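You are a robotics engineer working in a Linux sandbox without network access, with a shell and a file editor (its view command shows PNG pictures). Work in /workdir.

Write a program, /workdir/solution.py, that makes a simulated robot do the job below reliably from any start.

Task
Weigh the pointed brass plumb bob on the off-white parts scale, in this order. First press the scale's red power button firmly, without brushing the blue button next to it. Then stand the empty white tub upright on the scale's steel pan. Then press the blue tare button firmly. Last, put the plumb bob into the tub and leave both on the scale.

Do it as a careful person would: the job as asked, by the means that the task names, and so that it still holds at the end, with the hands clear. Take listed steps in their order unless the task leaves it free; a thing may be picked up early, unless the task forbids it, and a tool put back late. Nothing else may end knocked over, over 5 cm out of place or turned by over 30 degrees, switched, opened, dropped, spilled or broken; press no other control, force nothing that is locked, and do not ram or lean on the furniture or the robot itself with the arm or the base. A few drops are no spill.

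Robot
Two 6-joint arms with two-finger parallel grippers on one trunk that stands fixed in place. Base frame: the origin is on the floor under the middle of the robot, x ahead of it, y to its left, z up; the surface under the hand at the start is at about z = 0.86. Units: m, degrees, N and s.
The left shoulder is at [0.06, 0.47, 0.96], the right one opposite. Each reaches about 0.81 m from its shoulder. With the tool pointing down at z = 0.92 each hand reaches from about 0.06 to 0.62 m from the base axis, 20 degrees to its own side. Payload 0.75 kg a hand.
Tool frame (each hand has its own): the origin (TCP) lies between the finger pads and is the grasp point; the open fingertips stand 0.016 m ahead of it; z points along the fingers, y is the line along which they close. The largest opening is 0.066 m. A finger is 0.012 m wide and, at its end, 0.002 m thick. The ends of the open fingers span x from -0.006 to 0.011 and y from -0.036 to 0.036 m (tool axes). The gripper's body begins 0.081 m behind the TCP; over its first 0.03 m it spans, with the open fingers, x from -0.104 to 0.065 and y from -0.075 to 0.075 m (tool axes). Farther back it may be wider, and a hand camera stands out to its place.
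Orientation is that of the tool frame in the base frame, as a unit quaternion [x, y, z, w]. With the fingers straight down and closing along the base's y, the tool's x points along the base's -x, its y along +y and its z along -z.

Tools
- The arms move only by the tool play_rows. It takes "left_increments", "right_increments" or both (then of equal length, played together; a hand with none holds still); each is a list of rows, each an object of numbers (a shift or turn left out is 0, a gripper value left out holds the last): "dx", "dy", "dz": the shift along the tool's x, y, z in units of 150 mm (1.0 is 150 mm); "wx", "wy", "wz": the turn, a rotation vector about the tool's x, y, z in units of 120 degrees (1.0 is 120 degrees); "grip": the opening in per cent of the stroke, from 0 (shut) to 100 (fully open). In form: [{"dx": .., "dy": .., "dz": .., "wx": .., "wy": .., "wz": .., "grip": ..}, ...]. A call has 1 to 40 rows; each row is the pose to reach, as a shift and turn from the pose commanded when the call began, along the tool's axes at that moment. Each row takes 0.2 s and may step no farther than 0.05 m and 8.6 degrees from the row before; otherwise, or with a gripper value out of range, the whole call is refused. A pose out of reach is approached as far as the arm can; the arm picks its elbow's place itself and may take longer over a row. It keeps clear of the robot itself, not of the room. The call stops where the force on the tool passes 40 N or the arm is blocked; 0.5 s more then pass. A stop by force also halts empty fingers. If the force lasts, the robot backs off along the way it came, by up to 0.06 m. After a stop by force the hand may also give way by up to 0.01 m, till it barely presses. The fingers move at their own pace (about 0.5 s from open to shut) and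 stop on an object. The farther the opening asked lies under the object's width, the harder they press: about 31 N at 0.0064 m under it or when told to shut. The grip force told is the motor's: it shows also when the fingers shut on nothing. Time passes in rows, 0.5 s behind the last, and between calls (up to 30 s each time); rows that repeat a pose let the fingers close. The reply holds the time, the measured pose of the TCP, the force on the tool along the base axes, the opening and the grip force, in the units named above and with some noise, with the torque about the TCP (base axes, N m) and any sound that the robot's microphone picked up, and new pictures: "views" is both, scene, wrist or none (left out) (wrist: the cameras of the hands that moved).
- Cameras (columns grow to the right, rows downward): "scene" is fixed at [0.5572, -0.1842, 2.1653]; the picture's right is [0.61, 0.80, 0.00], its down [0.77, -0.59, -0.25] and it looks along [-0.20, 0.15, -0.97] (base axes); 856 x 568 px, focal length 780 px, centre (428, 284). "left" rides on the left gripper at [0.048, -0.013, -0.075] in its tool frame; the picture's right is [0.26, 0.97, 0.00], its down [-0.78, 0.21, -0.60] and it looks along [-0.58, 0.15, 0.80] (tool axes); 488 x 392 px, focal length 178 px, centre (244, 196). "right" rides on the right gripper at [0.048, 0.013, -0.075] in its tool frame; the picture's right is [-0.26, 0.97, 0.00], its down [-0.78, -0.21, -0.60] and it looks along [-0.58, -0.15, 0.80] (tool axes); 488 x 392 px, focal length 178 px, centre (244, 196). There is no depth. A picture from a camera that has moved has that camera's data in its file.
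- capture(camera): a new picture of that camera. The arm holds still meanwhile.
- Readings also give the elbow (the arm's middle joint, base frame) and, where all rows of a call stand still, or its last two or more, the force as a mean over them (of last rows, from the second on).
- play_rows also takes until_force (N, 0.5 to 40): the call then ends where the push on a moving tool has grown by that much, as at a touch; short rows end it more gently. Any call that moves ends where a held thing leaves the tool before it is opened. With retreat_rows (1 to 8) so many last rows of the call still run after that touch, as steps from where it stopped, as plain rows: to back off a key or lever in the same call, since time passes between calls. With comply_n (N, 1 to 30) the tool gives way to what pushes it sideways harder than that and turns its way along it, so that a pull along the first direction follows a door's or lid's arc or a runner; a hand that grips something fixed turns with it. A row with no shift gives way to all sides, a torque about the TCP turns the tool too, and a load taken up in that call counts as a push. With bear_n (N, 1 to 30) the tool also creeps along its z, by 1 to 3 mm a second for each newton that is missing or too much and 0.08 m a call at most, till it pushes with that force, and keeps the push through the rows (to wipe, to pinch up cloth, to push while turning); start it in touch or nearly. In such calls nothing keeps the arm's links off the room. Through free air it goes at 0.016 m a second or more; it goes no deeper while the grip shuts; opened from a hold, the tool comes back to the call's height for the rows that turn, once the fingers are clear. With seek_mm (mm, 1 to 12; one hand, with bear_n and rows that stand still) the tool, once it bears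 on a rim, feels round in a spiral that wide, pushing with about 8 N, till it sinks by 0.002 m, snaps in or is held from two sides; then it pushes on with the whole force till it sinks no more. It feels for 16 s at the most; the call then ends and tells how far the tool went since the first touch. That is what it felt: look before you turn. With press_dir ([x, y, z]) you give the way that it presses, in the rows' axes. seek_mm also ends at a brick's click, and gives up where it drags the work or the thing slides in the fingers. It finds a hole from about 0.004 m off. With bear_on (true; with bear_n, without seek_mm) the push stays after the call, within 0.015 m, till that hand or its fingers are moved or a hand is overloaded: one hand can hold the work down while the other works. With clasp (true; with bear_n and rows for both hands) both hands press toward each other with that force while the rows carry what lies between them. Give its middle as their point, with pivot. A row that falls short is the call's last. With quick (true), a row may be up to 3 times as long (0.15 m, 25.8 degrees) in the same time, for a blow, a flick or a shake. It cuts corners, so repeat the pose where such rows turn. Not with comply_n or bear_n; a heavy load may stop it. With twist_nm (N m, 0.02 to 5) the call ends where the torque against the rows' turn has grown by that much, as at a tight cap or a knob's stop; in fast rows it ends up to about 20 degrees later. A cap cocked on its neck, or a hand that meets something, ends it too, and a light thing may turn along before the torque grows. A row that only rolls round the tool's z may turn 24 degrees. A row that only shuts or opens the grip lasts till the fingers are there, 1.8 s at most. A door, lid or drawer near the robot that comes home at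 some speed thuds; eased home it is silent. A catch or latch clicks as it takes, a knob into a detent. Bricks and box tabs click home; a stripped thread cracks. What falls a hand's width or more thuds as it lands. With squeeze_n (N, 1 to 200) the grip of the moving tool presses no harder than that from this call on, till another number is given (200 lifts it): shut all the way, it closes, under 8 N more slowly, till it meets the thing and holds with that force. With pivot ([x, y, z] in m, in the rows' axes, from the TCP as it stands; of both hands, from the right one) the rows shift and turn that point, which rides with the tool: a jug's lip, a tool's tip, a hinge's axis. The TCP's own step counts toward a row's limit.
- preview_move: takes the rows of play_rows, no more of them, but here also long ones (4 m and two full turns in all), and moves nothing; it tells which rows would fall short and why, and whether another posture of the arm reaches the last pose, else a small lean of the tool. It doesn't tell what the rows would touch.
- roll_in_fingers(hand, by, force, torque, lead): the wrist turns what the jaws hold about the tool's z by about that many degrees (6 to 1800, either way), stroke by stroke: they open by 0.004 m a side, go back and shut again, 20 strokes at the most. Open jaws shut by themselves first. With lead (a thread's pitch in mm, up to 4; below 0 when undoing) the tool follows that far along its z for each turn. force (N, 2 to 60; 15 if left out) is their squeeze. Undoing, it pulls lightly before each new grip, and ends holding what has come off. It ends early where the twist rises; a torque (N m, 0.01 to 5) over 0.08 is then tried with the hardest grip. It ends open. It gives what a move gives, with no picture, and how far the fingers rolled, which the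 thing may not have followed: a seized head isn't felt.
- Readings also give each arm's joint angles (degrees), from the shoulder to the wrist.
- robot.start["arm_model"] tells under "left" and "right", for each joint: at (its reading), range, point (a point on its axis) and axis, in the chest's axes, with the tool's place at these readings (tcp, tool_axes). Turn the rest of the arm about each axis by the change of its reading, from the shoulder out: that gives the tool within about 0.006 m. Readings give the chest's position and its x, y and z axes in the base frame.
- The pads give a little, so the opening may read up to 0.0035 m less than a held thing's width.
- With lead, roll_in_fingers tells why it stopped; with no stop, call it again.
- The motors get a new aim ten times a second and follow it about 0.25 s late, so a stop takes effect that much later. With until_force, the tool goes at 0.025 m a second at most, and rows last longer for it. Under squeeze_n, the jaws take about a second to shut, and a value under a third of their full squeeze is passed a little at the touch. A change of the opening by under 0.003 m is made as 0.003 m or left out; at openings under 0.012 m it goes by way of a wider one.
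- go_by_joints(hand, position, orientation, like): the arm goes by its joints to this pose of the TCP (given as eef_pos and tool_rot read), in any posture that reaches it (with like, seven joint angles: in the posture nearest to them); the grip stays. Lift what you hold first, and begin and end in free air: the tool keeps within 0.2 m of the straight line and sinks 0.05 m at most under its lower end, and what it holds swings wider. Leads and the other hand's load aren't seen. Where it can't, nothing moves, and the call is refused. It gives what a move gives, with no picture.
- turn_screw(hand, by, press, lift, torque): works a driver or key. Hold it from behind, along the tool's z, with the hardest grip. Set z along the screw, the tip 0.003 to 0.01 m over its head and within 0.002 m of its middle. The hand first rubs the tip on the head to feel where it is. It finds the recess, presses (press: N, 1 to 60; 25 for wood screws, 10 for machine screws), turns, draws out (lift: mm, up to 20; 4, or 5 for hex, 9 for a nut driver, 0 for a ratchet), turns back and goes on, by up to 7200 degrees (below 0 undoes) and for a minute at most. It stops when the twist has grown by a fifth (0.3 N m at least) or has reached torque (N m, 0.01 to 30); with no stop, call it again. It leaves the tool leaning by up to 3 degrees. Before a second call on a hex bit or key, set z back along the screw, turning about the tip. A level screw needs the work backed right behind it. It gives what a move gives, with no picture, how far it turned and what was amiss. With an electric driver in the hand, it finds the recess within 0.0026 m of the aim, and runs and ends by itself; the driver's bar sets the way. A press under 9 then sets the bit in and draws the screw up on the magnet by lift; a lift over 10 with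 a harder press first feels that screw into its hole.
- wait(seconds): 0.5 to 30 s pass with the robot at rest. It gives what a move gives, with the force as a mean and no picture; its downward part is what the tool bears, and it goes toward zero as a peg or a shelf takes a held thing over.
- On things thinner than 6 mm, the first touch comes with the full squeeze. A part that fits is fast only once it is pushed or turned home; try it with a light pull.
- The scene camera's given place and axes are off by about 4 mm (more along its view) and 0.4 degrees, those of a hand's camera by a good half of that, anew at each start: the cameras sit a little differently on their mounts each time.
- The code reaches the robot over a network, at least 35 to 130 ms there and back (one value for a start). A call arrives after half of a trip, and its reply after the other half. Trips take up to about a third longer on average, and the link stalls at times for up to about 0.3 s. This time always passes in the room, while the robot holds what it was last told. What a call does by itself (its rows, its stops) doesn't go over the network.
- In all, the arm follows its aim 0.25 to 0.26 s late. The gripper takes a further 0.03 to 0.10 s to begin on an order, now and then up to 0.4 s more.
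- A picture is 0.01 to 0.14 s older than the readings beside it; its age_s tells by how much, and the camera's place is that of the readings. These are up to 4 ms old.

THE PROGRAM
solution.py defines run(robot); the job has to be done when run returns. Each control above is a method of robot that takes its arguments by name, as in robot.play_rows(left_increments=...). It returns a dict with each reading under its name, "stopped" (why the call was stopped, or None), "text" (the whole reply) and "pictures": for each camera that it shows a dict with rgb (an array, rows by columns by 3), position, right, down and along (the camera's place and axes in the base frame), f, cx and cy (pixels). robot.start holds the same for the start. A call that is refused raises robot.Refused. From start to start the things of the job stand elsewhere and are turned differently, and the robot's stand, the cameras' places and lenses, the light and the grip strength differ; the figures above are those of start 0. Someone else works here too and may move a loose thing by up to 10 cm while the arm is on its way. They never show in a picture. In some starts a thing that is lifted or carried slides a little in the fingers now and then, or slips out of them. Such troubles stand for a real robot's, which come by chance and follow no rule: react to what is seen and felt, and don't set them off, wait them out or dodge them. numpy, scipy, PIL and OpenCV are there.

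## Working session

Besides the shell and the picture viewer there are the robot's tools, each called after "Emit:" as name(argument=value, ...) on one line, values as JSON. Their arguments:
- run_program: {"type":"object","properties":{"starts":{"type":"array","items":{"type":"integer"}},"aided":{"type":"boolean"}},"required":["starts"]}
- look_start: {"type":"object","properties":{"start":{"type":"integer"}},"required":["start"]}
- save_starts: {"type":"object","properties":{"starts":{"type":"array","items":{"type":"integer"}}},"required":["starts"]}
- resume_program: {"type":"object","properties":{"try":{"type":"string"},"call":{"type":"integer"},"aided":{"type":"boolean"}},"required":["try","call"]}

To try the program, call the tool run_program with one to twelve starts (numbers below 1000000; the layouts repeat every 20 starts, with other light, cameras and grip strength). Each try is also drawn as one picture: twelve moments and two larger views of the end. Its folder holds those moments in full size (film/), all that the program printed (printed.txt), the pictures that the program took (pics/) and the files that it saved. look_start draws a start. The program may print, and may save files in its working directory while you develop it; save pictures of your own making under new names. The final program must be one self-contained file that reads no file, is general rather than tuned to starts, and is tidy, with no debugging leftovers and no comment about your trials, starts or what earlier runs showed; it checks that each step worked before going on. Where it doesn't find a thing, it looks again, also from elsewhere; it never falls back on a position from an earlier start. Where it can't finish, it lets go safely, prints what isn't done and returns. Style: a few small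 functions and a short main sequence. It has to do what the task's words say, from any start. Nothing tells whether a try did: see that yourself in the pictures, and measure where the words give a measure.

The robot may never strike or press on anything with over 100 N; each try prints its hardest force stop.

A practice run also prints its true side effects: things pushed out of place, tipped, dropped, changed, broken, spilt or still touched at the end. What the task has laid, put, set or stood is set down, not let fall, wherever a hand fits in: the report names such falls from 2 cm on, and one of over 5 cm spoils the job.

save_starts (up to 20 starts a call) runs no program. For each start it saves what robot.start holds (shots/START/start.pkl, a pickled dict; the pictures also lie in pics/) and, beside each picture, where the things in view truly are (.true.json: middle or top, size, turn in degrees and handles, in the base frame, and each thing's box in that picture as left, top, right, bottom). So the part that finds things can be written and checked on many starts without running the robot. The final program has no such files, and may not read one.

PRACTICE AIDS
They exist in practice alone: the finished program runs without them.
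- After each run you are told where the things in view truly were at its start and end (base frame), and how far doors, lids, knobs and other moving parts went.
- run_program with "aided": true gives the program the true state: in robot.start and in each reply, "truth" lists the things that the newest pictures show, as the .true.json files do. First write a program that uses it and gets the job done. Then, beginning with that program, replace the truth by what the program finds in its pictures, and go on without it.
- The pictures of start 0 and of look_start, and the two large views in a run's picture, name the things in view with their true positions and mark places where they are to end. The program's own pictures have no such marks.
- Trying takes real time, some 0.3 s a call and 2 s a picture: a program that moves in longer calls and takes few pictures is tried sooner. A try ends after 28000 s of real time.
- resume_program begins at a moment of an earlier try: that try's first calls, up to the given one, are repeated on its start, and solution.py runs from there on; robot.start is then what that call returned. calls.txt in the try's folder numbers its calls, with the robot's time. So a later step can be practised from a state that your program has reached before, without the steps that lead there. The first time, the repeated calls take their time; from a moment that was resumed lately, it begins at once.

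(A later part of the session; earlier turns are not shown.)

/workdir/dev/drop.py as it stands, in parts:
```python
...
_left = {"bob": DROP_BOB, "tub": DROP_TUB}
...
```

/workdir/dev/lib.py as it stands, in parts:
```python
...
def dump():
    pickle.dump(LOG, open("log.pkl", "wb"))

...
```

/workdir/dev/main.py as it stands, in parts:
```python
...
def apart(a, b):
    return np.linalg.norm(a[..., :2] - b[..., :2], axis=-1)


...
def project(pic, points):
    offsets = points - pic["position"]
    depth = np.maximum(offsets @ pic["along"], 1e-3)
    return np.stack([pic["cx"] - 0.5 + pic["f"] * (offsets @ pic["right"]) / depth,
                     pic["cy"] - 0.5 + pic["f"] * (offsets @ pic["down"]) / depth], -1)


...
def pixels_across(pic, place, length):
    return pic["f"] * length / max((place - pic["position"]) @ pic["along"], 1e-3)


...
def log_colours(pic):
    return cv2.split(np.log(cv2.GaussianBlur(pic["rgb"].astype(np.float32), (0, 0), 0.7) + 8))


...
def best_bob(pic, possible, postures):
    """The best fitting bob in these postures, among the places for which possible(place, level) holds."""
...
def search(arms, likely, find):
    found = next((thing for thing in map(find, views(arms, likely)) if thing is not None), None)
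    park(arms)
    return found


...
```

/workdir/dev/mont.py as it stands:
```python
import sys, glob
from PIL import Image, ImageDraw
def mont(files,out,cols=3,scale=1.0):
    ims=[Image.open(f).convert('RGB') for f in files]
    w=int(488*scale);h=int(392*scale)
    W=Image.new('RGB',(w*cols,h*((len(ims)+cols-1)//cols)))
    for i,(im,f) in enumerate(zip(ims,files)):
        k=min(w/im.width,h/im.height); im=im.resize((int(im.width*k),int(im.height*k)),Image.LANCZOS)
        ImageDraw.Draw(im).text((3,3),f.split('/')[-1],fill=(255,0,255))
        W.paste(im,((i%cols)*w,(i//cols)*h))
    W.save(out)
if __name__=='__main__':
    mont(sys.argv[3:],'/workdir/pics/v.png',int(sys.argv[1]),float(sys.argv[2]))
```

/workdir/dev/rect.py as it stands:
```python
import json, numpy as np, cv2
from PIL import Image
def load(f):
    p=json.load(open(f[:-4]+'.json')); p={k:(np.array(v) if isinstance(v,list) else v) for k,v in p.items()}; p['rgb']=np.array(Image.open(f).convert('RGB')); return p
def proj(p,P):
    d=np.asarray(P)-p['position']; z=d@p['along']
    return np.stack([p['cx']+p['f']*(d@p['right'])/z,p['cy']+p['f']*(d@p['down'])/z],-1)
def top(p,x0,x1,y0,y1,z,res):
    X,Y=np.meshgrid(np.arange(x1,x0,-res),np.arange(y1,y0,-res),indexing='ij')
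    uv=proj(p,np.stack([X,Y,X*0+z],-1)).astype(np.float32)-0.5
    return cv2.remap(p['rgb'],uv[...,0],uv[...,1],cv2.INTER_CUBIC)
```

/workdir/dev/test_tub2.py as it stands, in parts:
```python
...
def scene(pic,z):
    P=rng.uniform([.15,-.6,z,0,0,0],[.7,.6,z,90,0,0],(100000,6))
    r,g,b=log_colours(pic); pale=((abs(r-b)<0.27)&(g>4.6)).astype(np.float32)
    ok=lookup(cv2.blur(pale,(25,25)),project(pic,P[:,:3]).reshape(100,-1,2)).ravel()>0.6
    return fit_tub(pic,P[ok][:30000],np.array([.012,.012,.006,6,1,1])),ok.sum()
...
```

Emit:
run_program(starts=[251,252,253,254,255,257,258,259])

```text
start 251: the program ran to its end; ended at 268 s after 189 calls; force stops 0; side effects: none; picture: runs/021_start251/film.png
truly, at the start (base frame, m): scale power button middle [0.25, 0.015, 0.908], slid to -0.0 (shut 0.0, open 0.003); weighing tub middle [0.283, -0.289, 0.89], turned -164.0 degrees; scale top [0.385, 0.05, 0.924], turned -90.0 degrees; scale tare button middle [0.25, -0.028, 0.908], slid to -0.0 (shut 0.0, open 0.003); plumb bob middle [0.301, 0.257, 0.885], turned 148.0 degrees; scale pan middle [0.385, 0.05, 0.921], slid to -0.0 (shut -0.002, open 0.01); parts scale middle [0.35, 0.05, 0.882], turned -90.0 degrees; pine offcut middle [0.57, -0.17, 0.879], turned -88.0 degrees; subfloor sample middle [0.57, -0.28, 0.879], turned -90.0 degrees; filled panel middle [0.615, 0.06, 0.869], turned -90.0 degrees; brass bar pull middle [0.58, -0.412, 0.869], turned 0.0 degrees
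truly, at the end (base frame, m): scale power button middle [0.25, 0.015, 0.908], slid to -0.0 (shut 0.0, open 0.003); weighing tub middle [0.386, 0.053, 0.954], turned 179.0 degrees; scale top [0.385, 0.05, 0.924], turned -90.0 degrees; scale tare button middle [0.25, -0.028, 0.908], slid to -0.0 (shut 0.0, open 0.003); plumb bob middle [0.387, 0.066, 0.939], turned -123.0 degrees; tags bin middle [0.56, -0.63, 0.88], turned 0.0 degrees; index card middle [0.53, -0.8, 0.861], turned -90.0 degrees; brass bar pull middle [0.58, -0.504, 0.869], turned -1.0 degrees; brass bar pull middle [0.58, -0.458, 0.869], turned 0.0 degrees; pulls bin middle [0.58, -0.46, 0.887], turned 0.0 degrees; marked drawer front middle [0.55, 0.43, 0.869], turned -88.0 degrees
truly, parts that move: scale power button slides from 0 (shut) to 3 (open) mm: -0 at the start, -0 to 3 on the way, -0 at the end; scale tare button slides from 0 (shut) to 3 (open) mm: -0 at the start, -0 to 3 on the way, -0 at the end; scale pan slides from -2 (shut) to 10 (open) mm: -0 at the start, -0 to 1.8 on the way, 0.4 at the end
DROP bob [0.3004 0.2539 0.9203]
Looking again: dropped
Looking again: the bob is not where it was seen
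Looking again: the bob is not where it was seen
Looking again: the bob is not where it was seen
Looking again: the bob is not where it was seen
Looking again: the bob is not where it was seen
Looking again: the bob is not where it was seen
Looking again: the bob is not where it was seen
Looking again: the bob is not where it was seen
Looking again: the bob is not where it was seen
Done: the bob is in the tub on the tared scale.

start 252: the program ran to its end; ended at 186 s after 124 calls; force stops 0; side effects: none; picture: runs/021_start252/film.png
truly, at the start (base frame, m): scale power button middle [0.3, 0.065, 0.908], slid to -0.0 (shut 0.0, open 0.003); weighing tub middle [0.398, -0.209, 0.89], turned -6.0 degrees; scale top [0.435, 0.1, 0.924], turned -90.0 degrees; scale tare button middle [0.3, 0.022, 0.908], slid to -0.0 (shut 0.0, open 0.003); plumb bob middle [0.354, 0.456, 0.885], turned 41.0 degrees; scale pan middle [0.435, 0.1, 0.921], slid to -0.0 (shut -0.002, open 0.01); parts scale middle [0.4, 0.1, 0.882], turned -90.0 degrees; pine offcut middle [0.62, -0.12, 0.879], turned -88.0 degrees; subfloor sample middle [0.62, -0.23, 0.879], turned -90.0 degrees
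truly, at the end (base frame, m): scale power button middle [0.301, 0.067, 0.908], slid to -0.0 (shut 0.0, open 0.003); weighing tub middle [0.432, 0.103, 0.954], turned 9.0 degrees; scale top [0.436, 0.101, 0.924], turned -90.0 degrees; scale tare button middle [0.3, 0.024, 0.908], slid to -0.0 (shut 0.0, open 0.003); plumb bob middle [0.433, 0.118, 0.939], turned 5.0 degrees; index card middle [0.58, -0.75, 0.861], turned -90.0 degrees; tags bin middle [0.61, -0.58, 0.88], turned 0.0 degrees
truly, parts that move: scale power button slides from 0 (shut) to 3 (open) mm: -0 at the start, -0 to 3 on the way, -0 at the end; scale tare button slides from 0 (shut) to 3 (open) mm: -0 at the start, -0 to 3 on the way, -0 at the end; scale pan slides from -2 (shut) to 10 (open) mm: -0 at the start, -0 to 1.1 on the way, 0.4 at the end; right cleat screw slides from 0 (shut) to 20 (open) mm: 0 at the start, 0 to 0 on the way, 0 at the end
Looking again: the tub is not where it was seen
DROP bob [0.3563 0.4595 0.9239]
Looking again: dropped
Done: the bob is in the tub on the tared scale.

start 253: the program ran to its end; ended at 276 s after 192 calls; force stops 0; side effects: none; picture: runs/021_start253/film.png
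truly, at the start (base frame, m): scale power button middle [0.25, 0.015, 0.908], slid to -0.0 (shut 0.0, open 0.003); weighing tub middle [0.384, -0.256, 0.89], turned 133.0 degrees; scale top [0.385, 0.05, 0.924], turned -90.0 degrees; scale tare button middle [0.25, -0.028, 0.908], slid to -0.0 (shut 0.0, open 0.003); plumb bob middle [0.313, 0.35, 0.885], turned 98.0 degrees; scale pan middle [0.385, 0.05, 0.921], slid to -0.0 (shut -0.002, open 0.01); parts scale middle [0.35, 0.05, 0.882], turned -90.0 degrees; pine offcut middle [0.57, -0.17, 0.879], turned -88.0 degrees; subfloor sample middle [0.57, -0.28, 0.879], turned -90.0 degrees; filled panel middle [0.615, 0.06, 0.869], turned -90.0 degrees; brass bar pull middle [0.58, -0.412, 0.869], turned 0.0 degrees
truly, at the end (base frame, m): scale power button middle [0.25, 0.015, 0.908], slid to -0.0 (shut 0.0, open 0.003); weighing tub middle [0.395, 0.048, 0.954], turned 86.0 degrees; scale top [0.385, 0.05, 0.924], turned -90.0 degrees; scale tare button middle [0.25, -0.028, 0.908], slid to -0.0 (shut 0.0, open 0.003); plumb bob middle [0.313, 0.35, 0.885], turned 98.0 degrees; right cleat screw middle [0.55, 0.71, 0.914], slid to 0.0 (shut 0.0, open 0.02); tags bin middle [0.56, -0.63, 0.88], turned 0.0 degrees; hanging cleat middle [0.55, 0.81, 0.88], turned -90.0 degrees; brass bar pull middle [0.58, -0.504, 0.869], turned -1.0 degrees; marked drawer front middle [0.55, 0.43, 0.869], turned -88.0 degrees; brass bar pull middle [0.58, -0.458, 0.869], turned 0.0 degrees; pulls bin middle [0.58, -0.46, 0.887], turned 0.0 degrees
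truly, parts that move: scale power button slides from 0 (shut) to 3 (open) mm: -0 at the start, -0 to 3 on the way, -0 at the end; scale tare button slides from 0 (shut) to 3 (open) mm: -0 at the start, -0 to -0 on the way, -0 at the end; scale pan slides from -2 (shut) to 10 (open) mm: -0 at the start, -0 to 1.9 on the way, 0.1 at the end; right cleat screw slides from 0 (shut) to 20 (open) mm: 0 at the start, 0 to 0 on the way, 0 at the end
Looking again: the blue button is not where it was seen
Looking again: the blue button is not where it was seen
Looking again: the blue button is not where it was seen
Looking again: the blue button is not where it was seen
Looking again: the blue button is not where it was seen
Looking again: the blue button is not where it was seen
Looking again: the blue button is not where it was seen
Looking again: the blue button is not where it was seen
Looking again: the blue button is not where it was seen
Looking again: the blue button is not where it was seen
Looking again: the blue button is not where it was seen
Looking again: the blue button is not where it was seen
Looking again: the blue button is not where it was seen
Looking again: the blue button is not where it was seen
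Not done: tare the scale; put the bob into the tub.

start 254: the program ran to its end; ended at 180 s after 116 calls; force stops 0; side effects: none; picture: runs/021_start254/film.png
truly, at the start (base frame, m): scale power button middle [0.25, -0.035, 0.908], slid to -0.0 (shut 0.0, open 0.003); weighing tub middle [0.321, -0.352, 0.89], turned 98.0 degrees; scale top [0.385, 0.0, 0.924], turned -90.0 degrees; scale tare button middle [0.25, -0.078, 0.908], slid to -0.0 (shut 0.0, open 0.003); plumb bob middle [0.374, 0.197, 0.885], turned -95.0 degrees; marked drawer front middle [0.55, 0.38, 0.869], turned -88.0 degrees; subfloor sample middle [0.57, -0.33, 0.879], turned -90.0 degrees; pine offcut middle [0.57, -0.22, 0.879], turned -88.0 degrees; scale pan middle [0.385, 0.0, 0.921], slid to -0.0 (shut -0.002, open 0.01); brass bar pull middle [0.58, -0.462, 0.869], turned 0.0 degrees; cordless drill bit middle [0.772, 0.52, 1.065], turned to 0.0 degrees (shut 0.0, open 360.0); pulls bin middle [0.58, -0.51, 0.887], turned 0.0 degrees; parts scale middle [0.35, 0.0, 0.882], turned -90.0 degrees; scrap backer board middle [0.7, 0.47, 0.869], turned -89.0 degrees; brass bar pull middle [0.58, -0.508, 0.869], turned 0.0 degrees; hanging cleat middle [0.55, 0.76, 0.88], turned -90.0 degrees
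truly, at the end (base frame, m): scale power button middle [0.25, -0.035, 0.908], slid to -0.0 (shut 0.0, open 0.003); weighing tub middle [0.379, 0.003, 0.954], turned 89.0 degrees; scale top [0.385, 0.0, 0.924], turned -90.0 degrees; scale tare button middle [0.25, -0.078, 0.908], slid to -0.0 (shut 0.0, open 0.003); plumb bob middle [0.376, 0.016, 0.939], turned 157.0 degrees; tags bin middle [0.56, -0.68, 0.88], turned 0.0 degrees; hanging cleat middle [0.55, 0.76, 0.88], turned -90.0 degrees; index card middle [0.53, -0.85, 0.861], turned -90.0 degrees; brass bar pull middle [0.58, -0.554, 0.869], turned -1.0 degrees; pulls bin middle [0.58, -0.51, 0.887], turned 0.0 degrees; brass bar pull middle [0.58, -0.508, 0.869], turned 0.0 degrees; brass bar pull middle [0.58, -0.462, 0.869], turned 0.0 degrees
truly, parts that move: scale power button slides from 0 (shut) to 3 (open) mm: -0 at the start, -0 to 3 on the way, -0 at the end; scale tare button slides from 0 (shut) to 3 (open) mm: -0 at the start, -0 to 3 on the way, -0 at the end; scale pan slides from -2 (shut) to 10 (open) mm: -0 at the start, -0 to 2.1 on the way, 0.4 at the end; cordless drill bit turns from 0 (shut) to 360 (open) degrees: 0 at the start, 0 to 0 on the way, 0 at the end
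DROP bob [0.3756 0.1961 0.9514]
Looking again: dropped
Done: the bob is in the tub on the tared scale.

start 255: the program ran to its end; ended at 181 s after 124 calls; force stops 0; side effects: none; picture: runs/021_start255/film.png
truly, at the start (base frame, m): scale power button middle [0.3, -0.035, 0.908], slid to -0.0 (shut 0.0, open 0.003); weighing tub middle [0.353, -0.283, 0.89], turned -120.0 degrees; scale top [0.435, 0.0, 0.924], turned -90.0 degrees; scale tare button middle [0.3, -0.078, 0.908], slid to -0.0 (shut 0.0, open 0.003); plumb bob middle [0.442, 0.24, 0.885], turned 55.0 degrees; scale pan middle [0.435, 0.0, 0.921], slid to -0.0 (shut -0.002, open 0.01); parts scale middle [0.4, 0.0, 0.882], turned -90.0 degrees; pine offcut middle [0.62, -0.22, 0.879], turned -88.0 degrees; subfloor sample middle [0.62, -0.33, 0.879], turned -90.0 degrees
truly, at the end (base frame, m): scale power button middle [0.3, -0.034, 0.908], slid to -0.0 (shut 0.0, open 0.003); weighing tub middle [0.444, 0.004, 0.954], turned 179.0 degrees; scale top [0.435, 0.0, 0.924], turned -90.0 degrees; scale tare button middle [0.3, -0.077, 0.908], slid to -0.0 (shut 0.0, open 0.003); plumb bob middle [0.45, 0.021, 0.942], turned 0.0 degrees; tags bin middle [0.61, -0.68, 0.88], turned 0.0 degrees; brass bar pull middle [0.63, -0.554, 0.869], turned -1.0 degrees
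truly, parts that move: scale power button slides from 0 (shut) to 3 (open) mm: -0 at the start, -0 to 3 on the way, -0 at the end; scale tare button slides from 0 (shut) to 3 (open) mm: -0 at the start, -0 to 3 on the way, -0 at the end; scale pan slides from -2 (shut) to 10 (open) mm: -0 at the start, -0 to 1.4 on the way, 0.4 at the end; green screw gun bit turns from 0 (shut) to 360 (open) degrees: -0 at the start, -0 to -0 on the way, -0 at the end; pack d release button turns from 0 (shut) to 12 (open) degrees: -0 at the start, -0 to -0 on the way, -0 at the end
Looking again: the bob is not where it was seen
DROP bob [0.4791 0.1819 0.9652]
Looking again: dropped
Done: the bob is in the tub on the tared scale.

start 257: the program ran to its end; ended at 165 s after 111 calls; force stops 0; side effects: none; picture: runs/021_start257/film.png
truly, at the start (base frame, m): scale power button middle [0.25, 0.015, 0.908], slid to -0.0 (shut 0.0, open 0.003); weighing tub middle [0.36, -0.172, 0.89], turned -141.0 degrees; scale top [0.385, 0.05, 0.924], turned -90.0 degrees; scale tare button middle [0.25, -0.028, 0.908], slid to -0.0 (shut 0.0, open 0.003); plumb bob middle [0.304, 0.197, 0.885], turned -56.0 degrees; scale pan middle [0.385, 0.05, 0.921], slid to -0.0 (shut -0.002, open 0.01); parts scale middle [0.35, 0.05, 0.882], turned -90.0 degrees; pine offcut middle [0.57, -0.17, 0.879], turned -88.0 degrees; filled panel middle [0.615, 0.06, 0.869], turned -90.0 degrees; subfloor sample middle [0.57, -0.28, 0.879], turned -90.0 degrees
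truly, at the end (base frame, m): scale power button middle [0.25, 0.016, 0.908], slid to -0.0 (shut 0.0, open 0.003); weighing tub middle [0.383, 0.048, 0.954], turned -178.0 degrees; scale top [0.385, 0.05, 0.924], turned -90.0 degrees; scale tare button middle [0.25, -0.027, 0.908], slid to -0.0 (shut 0.0, open 0.003); plumb bob middle [0.38, 0.057, 0.942], turned -177.0 degrees; tags bin middle [0.56, -0.63, 0.88], turned 0.0 degrees; index card middle [0.53, -0.8, 0.861], turned -90.0 degrees; brass bar pull middle [0.58, -0.504, 0.869], turned -1.0 degrees; brass bar pull middle [0.58, -0.458, 0.869], turned 0.0 degrees; pulls bin middle [0.58, -0.46, 0.887], turned 0.0 degrees; marked drawer front middle [0.55, 0.43, 0.869], turned -88.0 degrees
truly, parts that move: scale power button slides from 0 (shut) to 3 (open) mm: -0 at the start, -0 to 3 on the way, -0 at the end; scale tare button slides from 0 (shut) to 3 (open) mm: -0 at the start, -0 to 3 on the way, -0 at the end; scale pan slides from -2 (shut) to 10 (open) mm: -0 at the start, -0 to 2 on the way, 0.4 at the end
DROP bob [0.3    0.1902 0.9109]
Looking again: dropped
Done: the bob is in the tub on the tared scale.

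start 258: the program ran to its end; ended at 176 s after 110 calls; force stops 0; side effects: none; picture: runs/021_start258/film.png
truly, at the start (base frame, m): scale power button middle [0.25, 0.015, 0.908], slid to -0.0 (shut 0.0, open 0.003); weighing tub middle [0.353, -0.256, 0.89], turned -23.0 degrees; scale top [0.385, 0.05, 0.924], turned -90.0 degrees; scale tare button middle [0.25, -0.028, 0.908], slid to -0.0 (shut 0.0, open 0.003); plumb bob middle [0.242, 0.297, 0.885], turned 126.0 degrees; scale pan middle [0.385, 0.05, 0.921], slid to -0.0 (shut -0.002, open 0.01); parts scale middle [0.35, 0.05, 0.882], turned -90.0 degrees; pine offcut middle [0.57, -0.17, 0.879], turned -88.0 degrees; subfloor sample middle [0.57, -0.28, 0.879], turned -90.0 degrees; filled panel middle [0.615, 0.06, 0.869], turned -90.0 degrees; brass bar pull middle [0.58, -0.412, 0.869], turned 0.0 degrees
truly, at the end (base frame, m): scale power button middle [0.25, 0.015, 0.908], slid to -0.0 (shut 0.0, open 0.003); weighing tub middle [0.381, 0.052, 0.954], turned -89.0 degrees; scale top [0.385, 0.05, 0.924], turned -90.0 degrees; scale tare button middle [0.25, -0.028, 0.908], slid to -0.0 (shut 0.0, open 0.003); plumb bob middle [0.381, 0.066, 0.939], turned -56.0 degrees; tags bin middle [0.56, -0.63, 0.88], turned 0.0 degrees; brass bar pull middle [0.58, -0.504, 0.869], turned -1.0 degrees; marked drawer front middle [0.55, 0.43, 0.869], turned -88.0 degrees; brass bar pull middle [0.58, -0.458, 0.869], turned 0.0 degrees; pulls bin middle [0.58, -0.46, 0.887], turned 0.0 degrees
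truly, parts that move: scale power button slides from 0 (shut) to 3 (open) mm: -0 at the start, -0 to 3 on the way, -0 at the end; scale tare button slides from 0 (shut) to 3 (open) mm: -0 at the start, -0 to 3 on the way, -0 at the end; scale pan slides from -2 (shut) to 10 (open) mm: -0 at the start, -0 to 1.6 on the way, 0.4 at the end
DROP bob [0.245  0.3034 0.9429]
Looking again: dropped
Done: the bob is in the tub on the tared scale.

start 259: the program ran to its end; ended at 166 s after 110 calls; force stops 0; side effects: none; picture: runs/021_start259/film.png
truly, at the start (base frame, m): scale power button middle [0.25, -0.035, 0.908], slid to -0.0 (shut 0.0, open 0.003); weighing tub middle [0.306, -0.293, 0.89], turned -125.0 degrees; scale top [0.385, 0.0, 0.924], turned -90.0 degrees; scale tare button middle [0.25, -0.078, 0.908], slid to -0.0 (shut 0.0, open 0.003); plumb bob middle [0.383, 0.24, 0.885], turned 78.0 degrees; scale pan middle [0.385, 0.0, 0.921], slid to -0.0 (shut -0.002, open 0.01); parts scale middle [0.35, 0.0, 0.882], turned -90.0 degrees; pine offcut middle [0.57, -0.22, 0.879], turned -88.0 degrees; subfloor sample middle [0.57, -0.33, 0.879], turned -90.0 degrees; brass bar pull middle [0.58, -0.462, 0.869], turned 0.0 degrees; filled panel middle [0.615, 0.01, 0.869], turned -90.0 degrees; pulls bin middle [0.58, -0.51, 0.887], turned 0.0 degrees; brass bar pull middle [0.58, -0.508, 0.869], turned 0.0 degrees; cabinet screw middle [0.695, -0.221, 0.864], turned -88.0 degrees
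truly, at the end (base frame, m): scale power button middle [0.25, -0.035, 0.908], slid to -0.0 (shut 0.0, open 0.003); weighing tub middle [0.389, 0.004, 0.953], turned 177.0 degrees; scale top [0.385, 0.0, 0.924], turned -90.0 degrees; scale tare button middle [0.25, -0.078, 0.908], slid to -0.0 (shut 0.0, open 0.003); plumb bob middle [0.392, -0.003, 0.952], turned -18.0 degrees; tags bin middle [0.56, -0.68, 0.88], turned 0.0 degrees; brass bar pull middle [0.58, -0.554, 0.869], turned -1.0 degrees; pulls bin middle [0.58, -0.51, 0.887], turned 0.0 degrees; brass bar pull middle [0.58, -0.508, 0.869], turned 0.0 degrees; brass bar pull middle [0.58, -0.462, 0.869], turned 0.0 degrees
truly, parts that move: scale power button slides from 0 (shut) to 3 (open) mm: -0 at the start, -0 to 3 on the way, -0 at the end; scale tare button slides from 0 (shut) to 3 (open) mm: -0 at the start, -0 to 3 on the way, -0 at the end; scale pan slides from -2 (shut) to 10 (open) mm: -0 at the start, -0 to 1.9 on the way, 0.4 at the end; cordless drill bit turns from 0 (shut) to 360 (open) degrees: 0 at the start, 0 to 0 on the way, 0 at the end
DROP bob [0.3771 0.2475 0.8807]
Looking again: dropped
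Done: the bob is in the tub on the tared scale.
```

```bash
cd /workdir; grep -n "blue\|close_in<press" runs/021_start253/out.txt | sed -n 1,24p | cut -c1-170; ls runs/021_start253/pics | grep right.png | head -14 | tr '\n' ' '; grep "best_bob\|clearest" runs/021_start251/out.txt | head -24| cut -c1-170;  ls runs/021_start251/pics | grep left.png | tr '\n' ' '; python3 dev/mont.py 3 1 $(ls runs/021_start253/pics/*right.png | sed -n '2,4p;8,10p')
```

```text
6:  button_places blue [array([ 0.2471, -0.0204,  0.909 ])]
22:  button_places blue [array([ 0.2471, -0.0204,  0.909 ])]
49:  button_places blue [array([0.5491, 0.3934, 0.909 ]), array([0.5559, 0.3693, 0.909 ]), array([ 0.2471, -0.0202,  0.909 ])]
55:  button_places blue [array([ 0.2535, -0.0367,  0.909 ])]
57:  button_places blue []
62:  button_places blue [array([0.5495, 0.3947, 0.909 ]), array([0.5568, 0.3696, 0.909 ]), array([ 0.2471, -0.0204,  0.909 ])]
68:  button_places blue [array([ 0.2536, -0.0375,  0.909 ])]
70:  button_places blue []
75:  button_places blue [array([0.5503, 0.3952, 0.909 ]), array([0.5538, 0.3694, 0.909 ]), array([ 0.2471, -0.0204,  0.909 ])]
81:  button_places blue [array([ 0.2535, -0.0377,  0.909 ])]
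83:  button_places blue []
89:  button_places blue [array([0.5516, 0.3852, 0.909 ]), array([ 0.2471, -0.0204,  0.909 ])]
95:  button_places blue [array([ 0.2535, -0.0373,  0.909 ])]
97:  button_places blue []
103:  button_places blue [array([0.5487, 0.3944, 0.909 ]), array([ 0.2471, -0.0204,  0.909 ])]
109:  button_places blue [array([ 0.2535, -0.0371,  0.909 ])]
111:  button_places blue []
117:  button_places blue [array([0.5492, 0.3928, 0.909 ]), array([ 0.2471, -0.0204,  0.909 ])]
123:  button_places blue [array([ 0.2535, -0.0378,  0.909 ])]
125:  button_places blue []
130:  button_places blue [array([0.5494, 0.394 , 0.909 ]), array([ 0.2471, -0.0204,  0.909 ])]
136:  button_places blue [array([ 0.2533, -0.0379,  0.909 ])]
138:  button_places blue []
144:  button_places blue [array([0.5507, 0.3943, 0.909 ]), array([0.5552, 0.3696, 0.909 ]), array([ 0.2471, -0.0204,  0.909 ])]
000_right.png 010_right.png 012_right.png 014_right.png 028_right.png 030_right.png 032_right.png 056_right.png 058_right.png 068_right.png 070_right.png 080_right.png 082_right.png 093_right.png   best_bob Bob(pose=array([0.2988, 0.2596, 0.8684, 4.311 , 1.3302, 1.3814]), lying=False)
  clearest_way (np.float64(-1.3513981485891762), 10)
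  best_bob Bob(pose=array([ 0.3036,  0.2487,  0.8677, 10.643 , -0.621 , -1.449 ]), lying=False)
  best_bob Bob(pose=array([ 0.3024,  0.251 ,  0.8662, 14.8082, -1.5303, -1.2394]), lying=False)
  best_bob Bob(pose=array([ 0.3   ,  0.2512,  0.8699, 12.8776, -1.0821, -1.9767]), lying=False)
  best_bob Bob(pose=array([ 0.2627,  0.3002,  0.8686,  6.6222, -1.5634, -5.8376]), lying=False)
  clearest_way (np.float64(0.07079490737734773), 10)
  best_bob None
  best_bob Bob(pose=array([ 0.2627,  0.3001,  0.8686,  6.8048, -1.5582, -5.917 ]), lying=False)
  clearest_way (np.float64(0.05732979398568716), 10)
  best_bob None
  best_bob Bob(pose=array([ 0.2627,  0.3001,  0.8686, 21.841 , -1.3266, -4.6662]), lying=False)
  clearest_way (np.float64(0.05114102287898703), 10)
  best_bob None
  best_bob Bob(pose=array([ 0.2627,  0.3001,  0.8687, -8.2201, -1.3029, -4.6068]), lying=False)
  clearest_way (np.float64(0.05254050091840412), 10)
  best_bob None
  best_bob Bob(pose=array([ 0.2626,  0.3002,  0.8686,  6.8047, -1.1318, -4.7191]), lying=False)
  clearest_way (np.float64(0.06579361192004285), 10)
  best_bob None
  best_bob Bob(pose=array([ 0.2626,  0.3002,  0.8684,  6.7454, -1.2265, -4.6045]), lying=False)
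  clearest_way (np.float64(0.05844877047956487), 10)
  best_bob None
  best_bob Bob(pose=array([ 0.2627,  0.3001,  0.8686,  6.6536, -1.2765, -4.6698]), lying=False)
000_left.png 073_left.png 076_left.png 078_left.png 097_left.png 107_left.png 117_left.png 127_left.png 137_left.png 147_left.png 157_left.png 166_left.png 175_left.png 184_left.png 186_left.png 188_left.png 199_left.png 201_left.png 
```

View /workdir/pics/v.png

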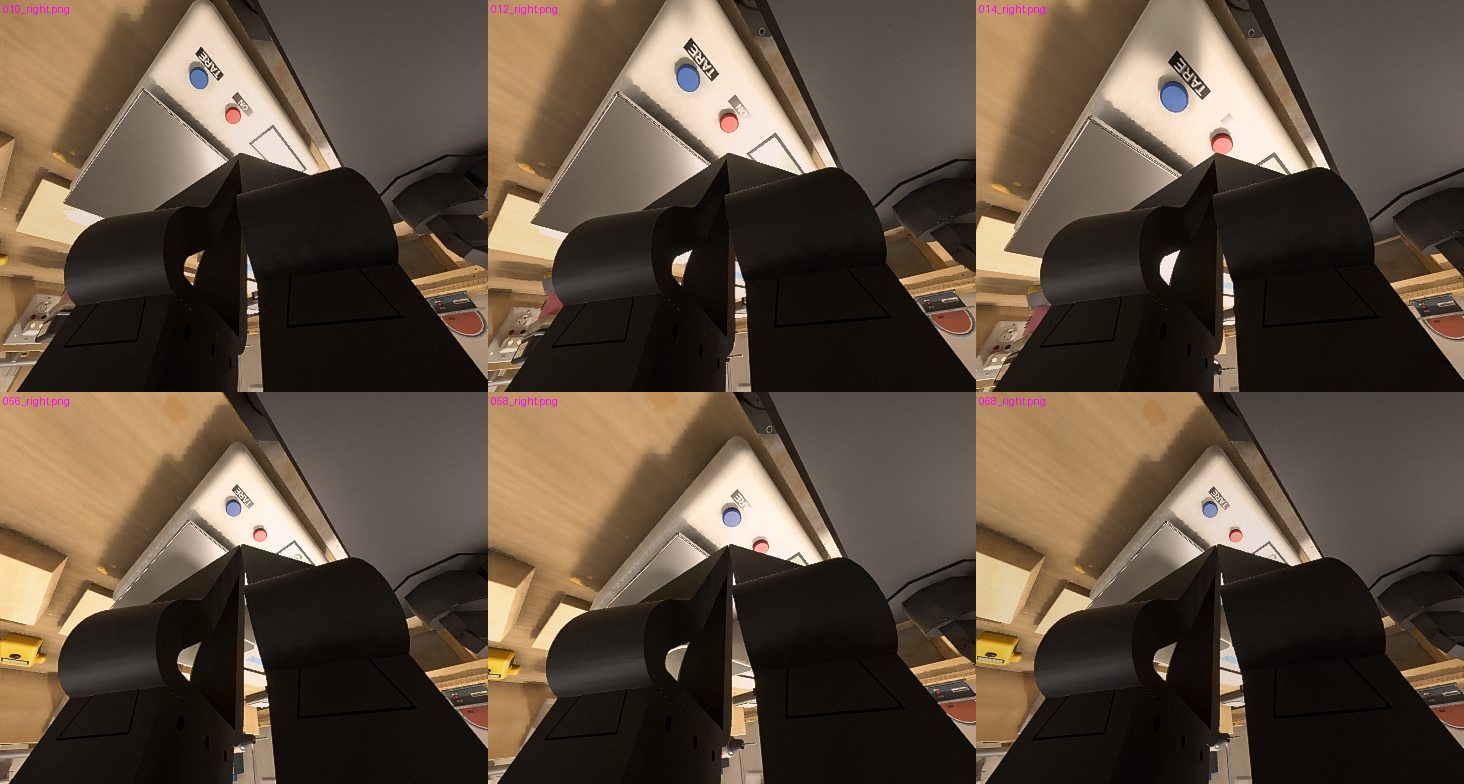

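```bash
cd /workdir; cat > dev/btnset.py <<'E'
import sys,glob,re,pickle,os; sys.path.insert(0,'dev')
import numpy as np, cv2, main as M
from rect import load
S=[]
for d in sorted(glob.glob('runs/0*_start*')):
    if not os.path.exists(d+'/out.txt'): continue
    L=open(d+'/out.txt').read().splitlines()
    aims=[]
    for l in L:
        m=re.match(r'([\d.]+) (.) go<settle<press (\d+) \[(.*?)\] err \[(.*?)\]',l)
        if m: aims.append(np.array(m[4].split(),float)-np.array(m[5].split(),float)/1000)
    if not aims: continue
    red=np.r_[aims[0][:2],M.BUTTON_Z]; blue=red-[0,.043,0]
    for a in aims:
        if M.apart(a,blue)<.012: blue=np.r_[a[:2],M.BUTTON_Z]
    n=0
    for f in sorted(glob.glob(d+'/pics/*_right.png')):
        p=load(f)
        for col,b in (('red',red),('blue',blue)):
            u=M.project(p,b); dist=np.linalg.norm(b-p['position'])
            if dist<.23 and abs(u[0]-237)<22 and 90<u[1]<155 and n<8: S.append((f,col,b)); n+=1
pickle.dump(S,open('dev/btnset.pkl','wb')); print(len(S),len({s[0].split('/')[1].split('start')[1] for s in S}))
R=[]
for f,col,b in S:
    p=load(f); r,g,bl=M.log_colours(p); ch=(r-g-np.maximum(g-bl,0)) if col=='red' else bl-r
    u=M.project(p,b); rad=M.pixels_across(p,b,.0075); yy,xx=np.mgrid[:392,:488]
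    sm=cv2.blur(ch,(int(rad),int(rad))); sm[np.hypot(xx-u[0],yy-u[1])>2*rad]=-9; y,x=np.unravel_index(sm.argmax(),sm.shape); D=np.hypot(xx-x,yy-y)
    bright=g>np.percentile(g,90)-1.15; cast=np.percentile((r-bl)[bright],15)
    ring=(D>1.6*rad)&(D<2.2*rad)&bright
    R.append((col,f[5:],np.median(ch[D<.6*rad]),np.median(ch[ring]),np.percentile(ch[ring],95),cast))
for col in('red','blue'):
    A=[r for r in R if r[0]==col]; print(col,len(A))
    for r in sorted(A,key=lambda r:r[2])[:10]: print('  ',r[1],*np.round(r[2:],2))
    X=np.array([r[2:] for r in A]); print('  button',np.percentile(X[:,0],[0,5,50,100]).round(2),'ring',np.percentile(X[:,1],[0,50,95,100]).round(2),'diff',np.percentile(X[:,0]-X[:,1],[0,5,50]).round(2),'ring95-ring',np.percentile(X[:,2]-X[:,1],[50,95,100]).round(2),'ring+cast',np.percentile(X[:,1]+X[:,3],[0,50,100]).round(2))
E
python3 dev/btnset.py
```

```text
236 34
red 123
   014_start216/pics/015_right.png 0.35 -0.0 0.03 -0.03
   013_start41/pics/010_right.png 0.36 -0.0 0.04 0.01
   014_start216/pics/013_right.png 0.38 -0.0 0.0 -0.03
   018_start211/pics/010_right.png 0.39 0.0 0.02 0.03
   018_start211/pics/014_right.png 0.39 -0.0 0.02 0.03
   015_start211/pics/010_right.png 0.39 0.0 0.02 0.03
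   014_start201/pics/014_right.png 0.39 0.0 0.03 0.01
   014_start216/pics/011_right.png 0.4 -0.0 0.01 -0.03
   015_start203/pics/010_right.png 0.4 -0.0 0.01 -0.02
   015_start211/pics/014_right.png 0.4 0.0 0.03 0.03
  button [0.35 0.39 0.55 0.74] ring [-0.06 -0.    0.01  0.02] diff [0.35 0.39 0.55] ring95-ring [0.03 0.06 0.1 ] ring+cast [-0.22 -0.    0.24]
blue 113
   015_start202/pics/063_right.png 0.32 -0.11 -0.04 0.11
   015_start202/pics/059_right.png 0.35 -0.11 -0.07 0.11
   015_start210/pics/067_right.png 0.36 -0.12 -0.04 0.07
   015_start202/pics/061_right.png 0.36 -0.11 -0.08 0.11
   013_start41/pics/058_right.png 0.4 -0.0 0.01 0.01
   020_start250/pics/062_right.png 0.41 -0.05 0.03 0.02
   015_start210/pics/065_right.png 0.41 -0.11 -0.07 0.07
   020_start244/pics/056_right.png 0.41 -0.02 0.0 0.08
   020_start241/pics/060_right.png 0.41 -0.11 -0.06 0.08
   015_start211/pics/059_right.png 0.41 -0.03 -0.0 0.04
  button [0.32 0.41 0.54 0.84] ring [-0.25 -0.02  0.04  0.07] diff [0.4  0.44 0.58] ring95-ring [0.04 0.09 0.12] ring+cast [-0.16 -0.05  0.05]
```

```bash
cd /workdir; cat dev/bobeval.py; ls dev; python3 - <<'E'
import sys; sys.path.insert(0,'dev')
import numpy as np, cv2, main as M, glob
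from rect import load
ims=[]
f=sorted(glob.glob('runs/021_start251/pics/*scene.png'))
p=load([x for x in f if int(x.split('/')[-1][:3])>90][0]); c=M.project(p,np.array([.2627,.3,.87])).astype(int)
ims.append(cv2.resize(p['rgb'][c[1]-25:c[1]+25,c[0]-25:c[0]+25],(392,392),interpolation=cv2.INTER_CUBIC))
for n in ('097','184','188'): ims.append(load(f'runs/021_start251/pics/{n}_left.png')['rgb'][:,50:442])
cv2.imwrite('pics/v.png',np.hstack(ims)[...,::-1])
E
```

```text
import sys,glob,json,inspect; sys.path.insert(0,'dev')
import numpy as np, cv2
import main as M
from rect import load
from multiprocessing import Pool
cv2.setNumThreads(1)
def sc_of(T):
    pan=np.array(T['scale']['top']); return M.Scale(None,None,M.Box(pan+[-.035,0,-.019],0,(.14,.11)),M.Box(pan,0,(.095,.1)),0)
def layout(s):
    T={}
    for f in glob.glob(f'shots/{s%20}/pics/*.true.json')+glob.glob(f'shots/{s%20+20}/pics/*.true.json'):
        for t in json.load(open(f))['things']: T[t['name']]=t
    return T
S=[]
for s in list(range(0,40,2))+list(range(100,120)):
    T=layout(s)
    for c in ('scene','left','right'): S.append((c,f'shots/{s}/pics/000_{c}.png',sc_of(T),np.array(T['plumb bob']['centre'])))
for d in sorted(glob.glob('runs/01[345]*')):
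    s=int(d.split('start')[1]); T=layout(s); fs=sorted(glob.glob(d+'/pics/*scene.png'))
    if s==48: continue
    S.append(('parked',fs[1],sc_of(T),np.array(T['plumb bob']['centre'])))
    if s!=211: S.append(('intub',fs[-1],sc_of(T),np.array(T['scale']['top'])))
for n in ('088','104','122','142'): S.append(('lying',f'runs/015_start211/pics/{n}_scene.png',sc_of(layout(211)),np.array([.238,.19,0])))
def one(x):
    g,f,sc,p=x; L=[]; f0=M.fit_bob
    def ff(*a): r=f0(*a); L.append(r); return r
    M.fit_bob=ff; M.find_bob(load(f),sc); M.fit_bob=f0
    t=max([(m,b.lying) for m,b in L if M.apart(b.pose,p)<.045],default=(-9,False))
    return g,f,t[0],t[1],max([m for m,b in L if M.apart(b.pose,p)>=.045],default=-9)
if __name__=='__main__':
    src=inspect.getsource(M.best_bob)
    for v in sys.argv[1:]:
        if v=='close': exec(src.replace("(brass > limit).astype(np.uint8)","cv2.morphologyEx((brass > limit).astype(np.uint8), cv2.MORPH_CLOSE, np.ones((5, 5)))"),M.__dict__)
        if v=='closeonly': exec(src.replace("MORPH_OPEN, np.ones((3, 3))","MORPH_CLOSE, np.ones((3, 3))"),M.__dict__)
        print(v)
        with Pool(2) as P: R=P.map(one,S)
        for g in ('scene','left','right','parked','intub','lying'):
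            r=[x for x in R if x[0]==g]; t=sorted(x[2] for x in r if x[2]>-9); f=sorted([(x[4],x[1]) for x in r],reverse=True)
            print(f'  {g:7s} n {len(r)} seen {len(t)} lying {sum(x[3] for x in r if x[2]>-.2)} true',*['%.2f'%x for x in t[:6]],'med %.2f'%np.median(t or [0]),'false',*['%.2f'%x[0] for x in f[:4]],f[0][1])
bobeval.py
btnset.pkl
btnset.py
calib0.py
cast.pkl
cast.py
drop.py
ends.py
exp1.py
exp2.py
exp3.py
exp4.py
fk.py
lcdvis.py
lib.py
main.py
main_v1.py
main_v3.py
maxf.py
mont.py
overeval.py
overset.pkl
overset.py
presses.py
rect.py
settles.py
show_bob.py
summ.py
t.py
t48.py
t48b.py
tau.py
tbob.py
test_all.py
test_bob.py
test_btn.py
test_lcd.py
test_lcd2.py
test_lcd3.py
test_tub.py
test_tub2.py
tubeval.py
tubset.pkl
tubset.py
vis2.py
vis3.py
vis4.py
vision.py
wrap.py
zs.py
```

View /workdir/pics/v.png

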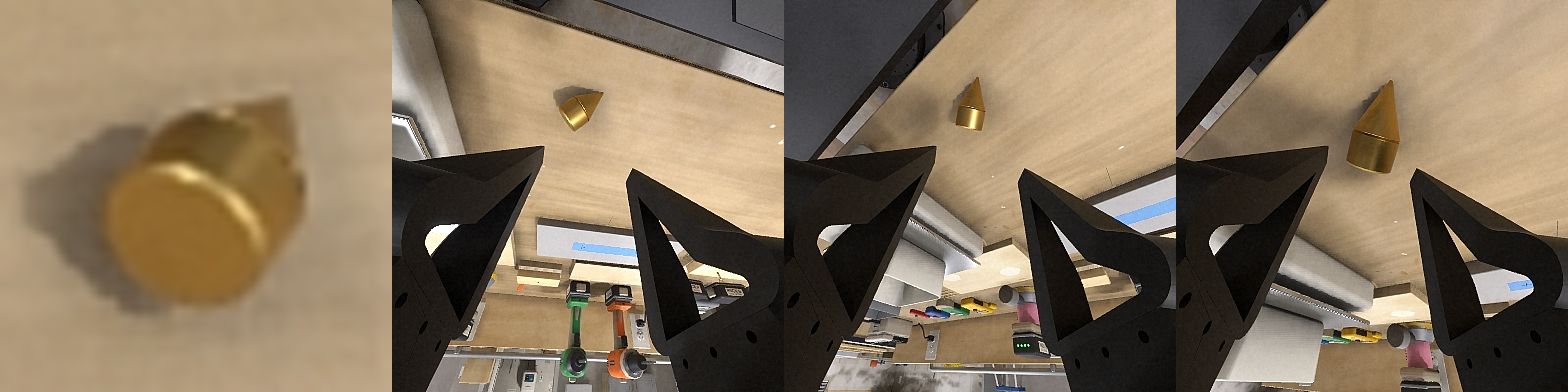

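```bash
cd /workdir; cat > dev/bobhand.py <<'E'
import sys,glob,re,os; sys.path.insert(0,'dev')
import numpy as np, cv2, main as M
from rect import load
from multiprocessing import Pool
cv2.setNumThreads(1)
S=[]
for d in sorted(glob.glob('runs/01[4-8]_start*')+glob.glob('runs/02*_start*')):
    if not os.path.exists(d+'/out.txt'): continue
    L=open(d+'/out.txt').read().splitlines(); pics=[(f,load(f)) for f in sorted(glob.glob(d+'/pics/*_left.png'))[1:]]
    used=set()
    for i,l in enumerate(L):
        if 'clearest_way' in l:
            seq=[]
            for k in L[i+1:]:
                if 'best_bob' in k: seq.append(k)
                if 'park' in k or 'take<' in k: break
            if 'take<' not in k or len(seq)<3 or not .027<float(k.split(' w ')[1].split()[0])<.031: continue
            pose=np.array(re.search(r'array\(\[(.*?)\]',seq[-1])[1].split(','),float); lying='True' in seq[-1]
            for f,p in pics:
                u=M.project(p,pose[:3]); dist=np.linalg.norm(pose[:3]-p['position'])
                if .2<dist<.27 and abs(u[0]-248)<25 and 85<u[1]<135 and f not in used: S.append((f,pose,lying)); used.add(f); break
def one(x):
    f,pose,lying=x; L=[]; f0=M.fit_bob
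    def ff(*a): r=f0(*a); L.append(r); return r
    M.fit_bob=ff
    M.best_bob(load(f),lambda place,level:M.apart(place,pose)<.06 and level==M.TABLE,[(0,0),*M.product((0,120,240),M.LYING_PITCHES)]); M.fit_bob=f0
    u=max([m for m,b in L if not b.lying],default=-9); l=max([(m,b.pose[3]) for m,b in L if b.lying],default=(-9,0))
    return f,lying,u,l[0],(l[1]-pose[3]+180)%360-180
with Pool(2) as P: R=P.map(one,S)
U=[r for r in R if not r[1]]; print('upright',len(U),'margin',np.sort([r[2]-r[3] for r in U]).round(2))
for r in R:
    if r[1]: print(r[0],*np.round(r[2:],2))
E
python3 dev/bobhand.py
```

```text
upright 60 margin [0.11 0.11 0.13 0.13 0.14 0.15 0.15 0.16 0.16 0.16 0.17 0.17 0.17 0.18
 0.18 0.18 0.18 0.18 0.19 0.19 0.19 0.19 0.19 0.19 0.19 0.2  0.2  0.21
 0.21 0.21 0.21 0.21 0.22 0.22 0.22 0.22 0.23 0.23 0.23 0.23 0.23 0.23
 0.23 0.24 0.24 0.24 0.24 0.24 0.24 0.24 0.25 0.25 0.25 0.25 0.25 0.25
 0.25 0.27 0.28 0.28]
runs/015_start211/pics/092_left.png 0.11 0.24 -9.49
runs/016_start200/pics/112_left.png -0.13 0.02 -2.4
runs/016_start202/pics/118_left.png -1.15 0.12 4.91
runs/016_start203/pics/117_left.png -0.79 0.14 -0.31
runs/016_start209/pics/099_left.png -0.23 0.07 0.64
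runs/021_start255/pics/114_left.png -0.81 0.14 0.3
runs/021_start257/pics/098_left.png -1.35 0.13 -0.89
runs/021_start258/pics/102_left.png -1.13 0.07 -0.15
```

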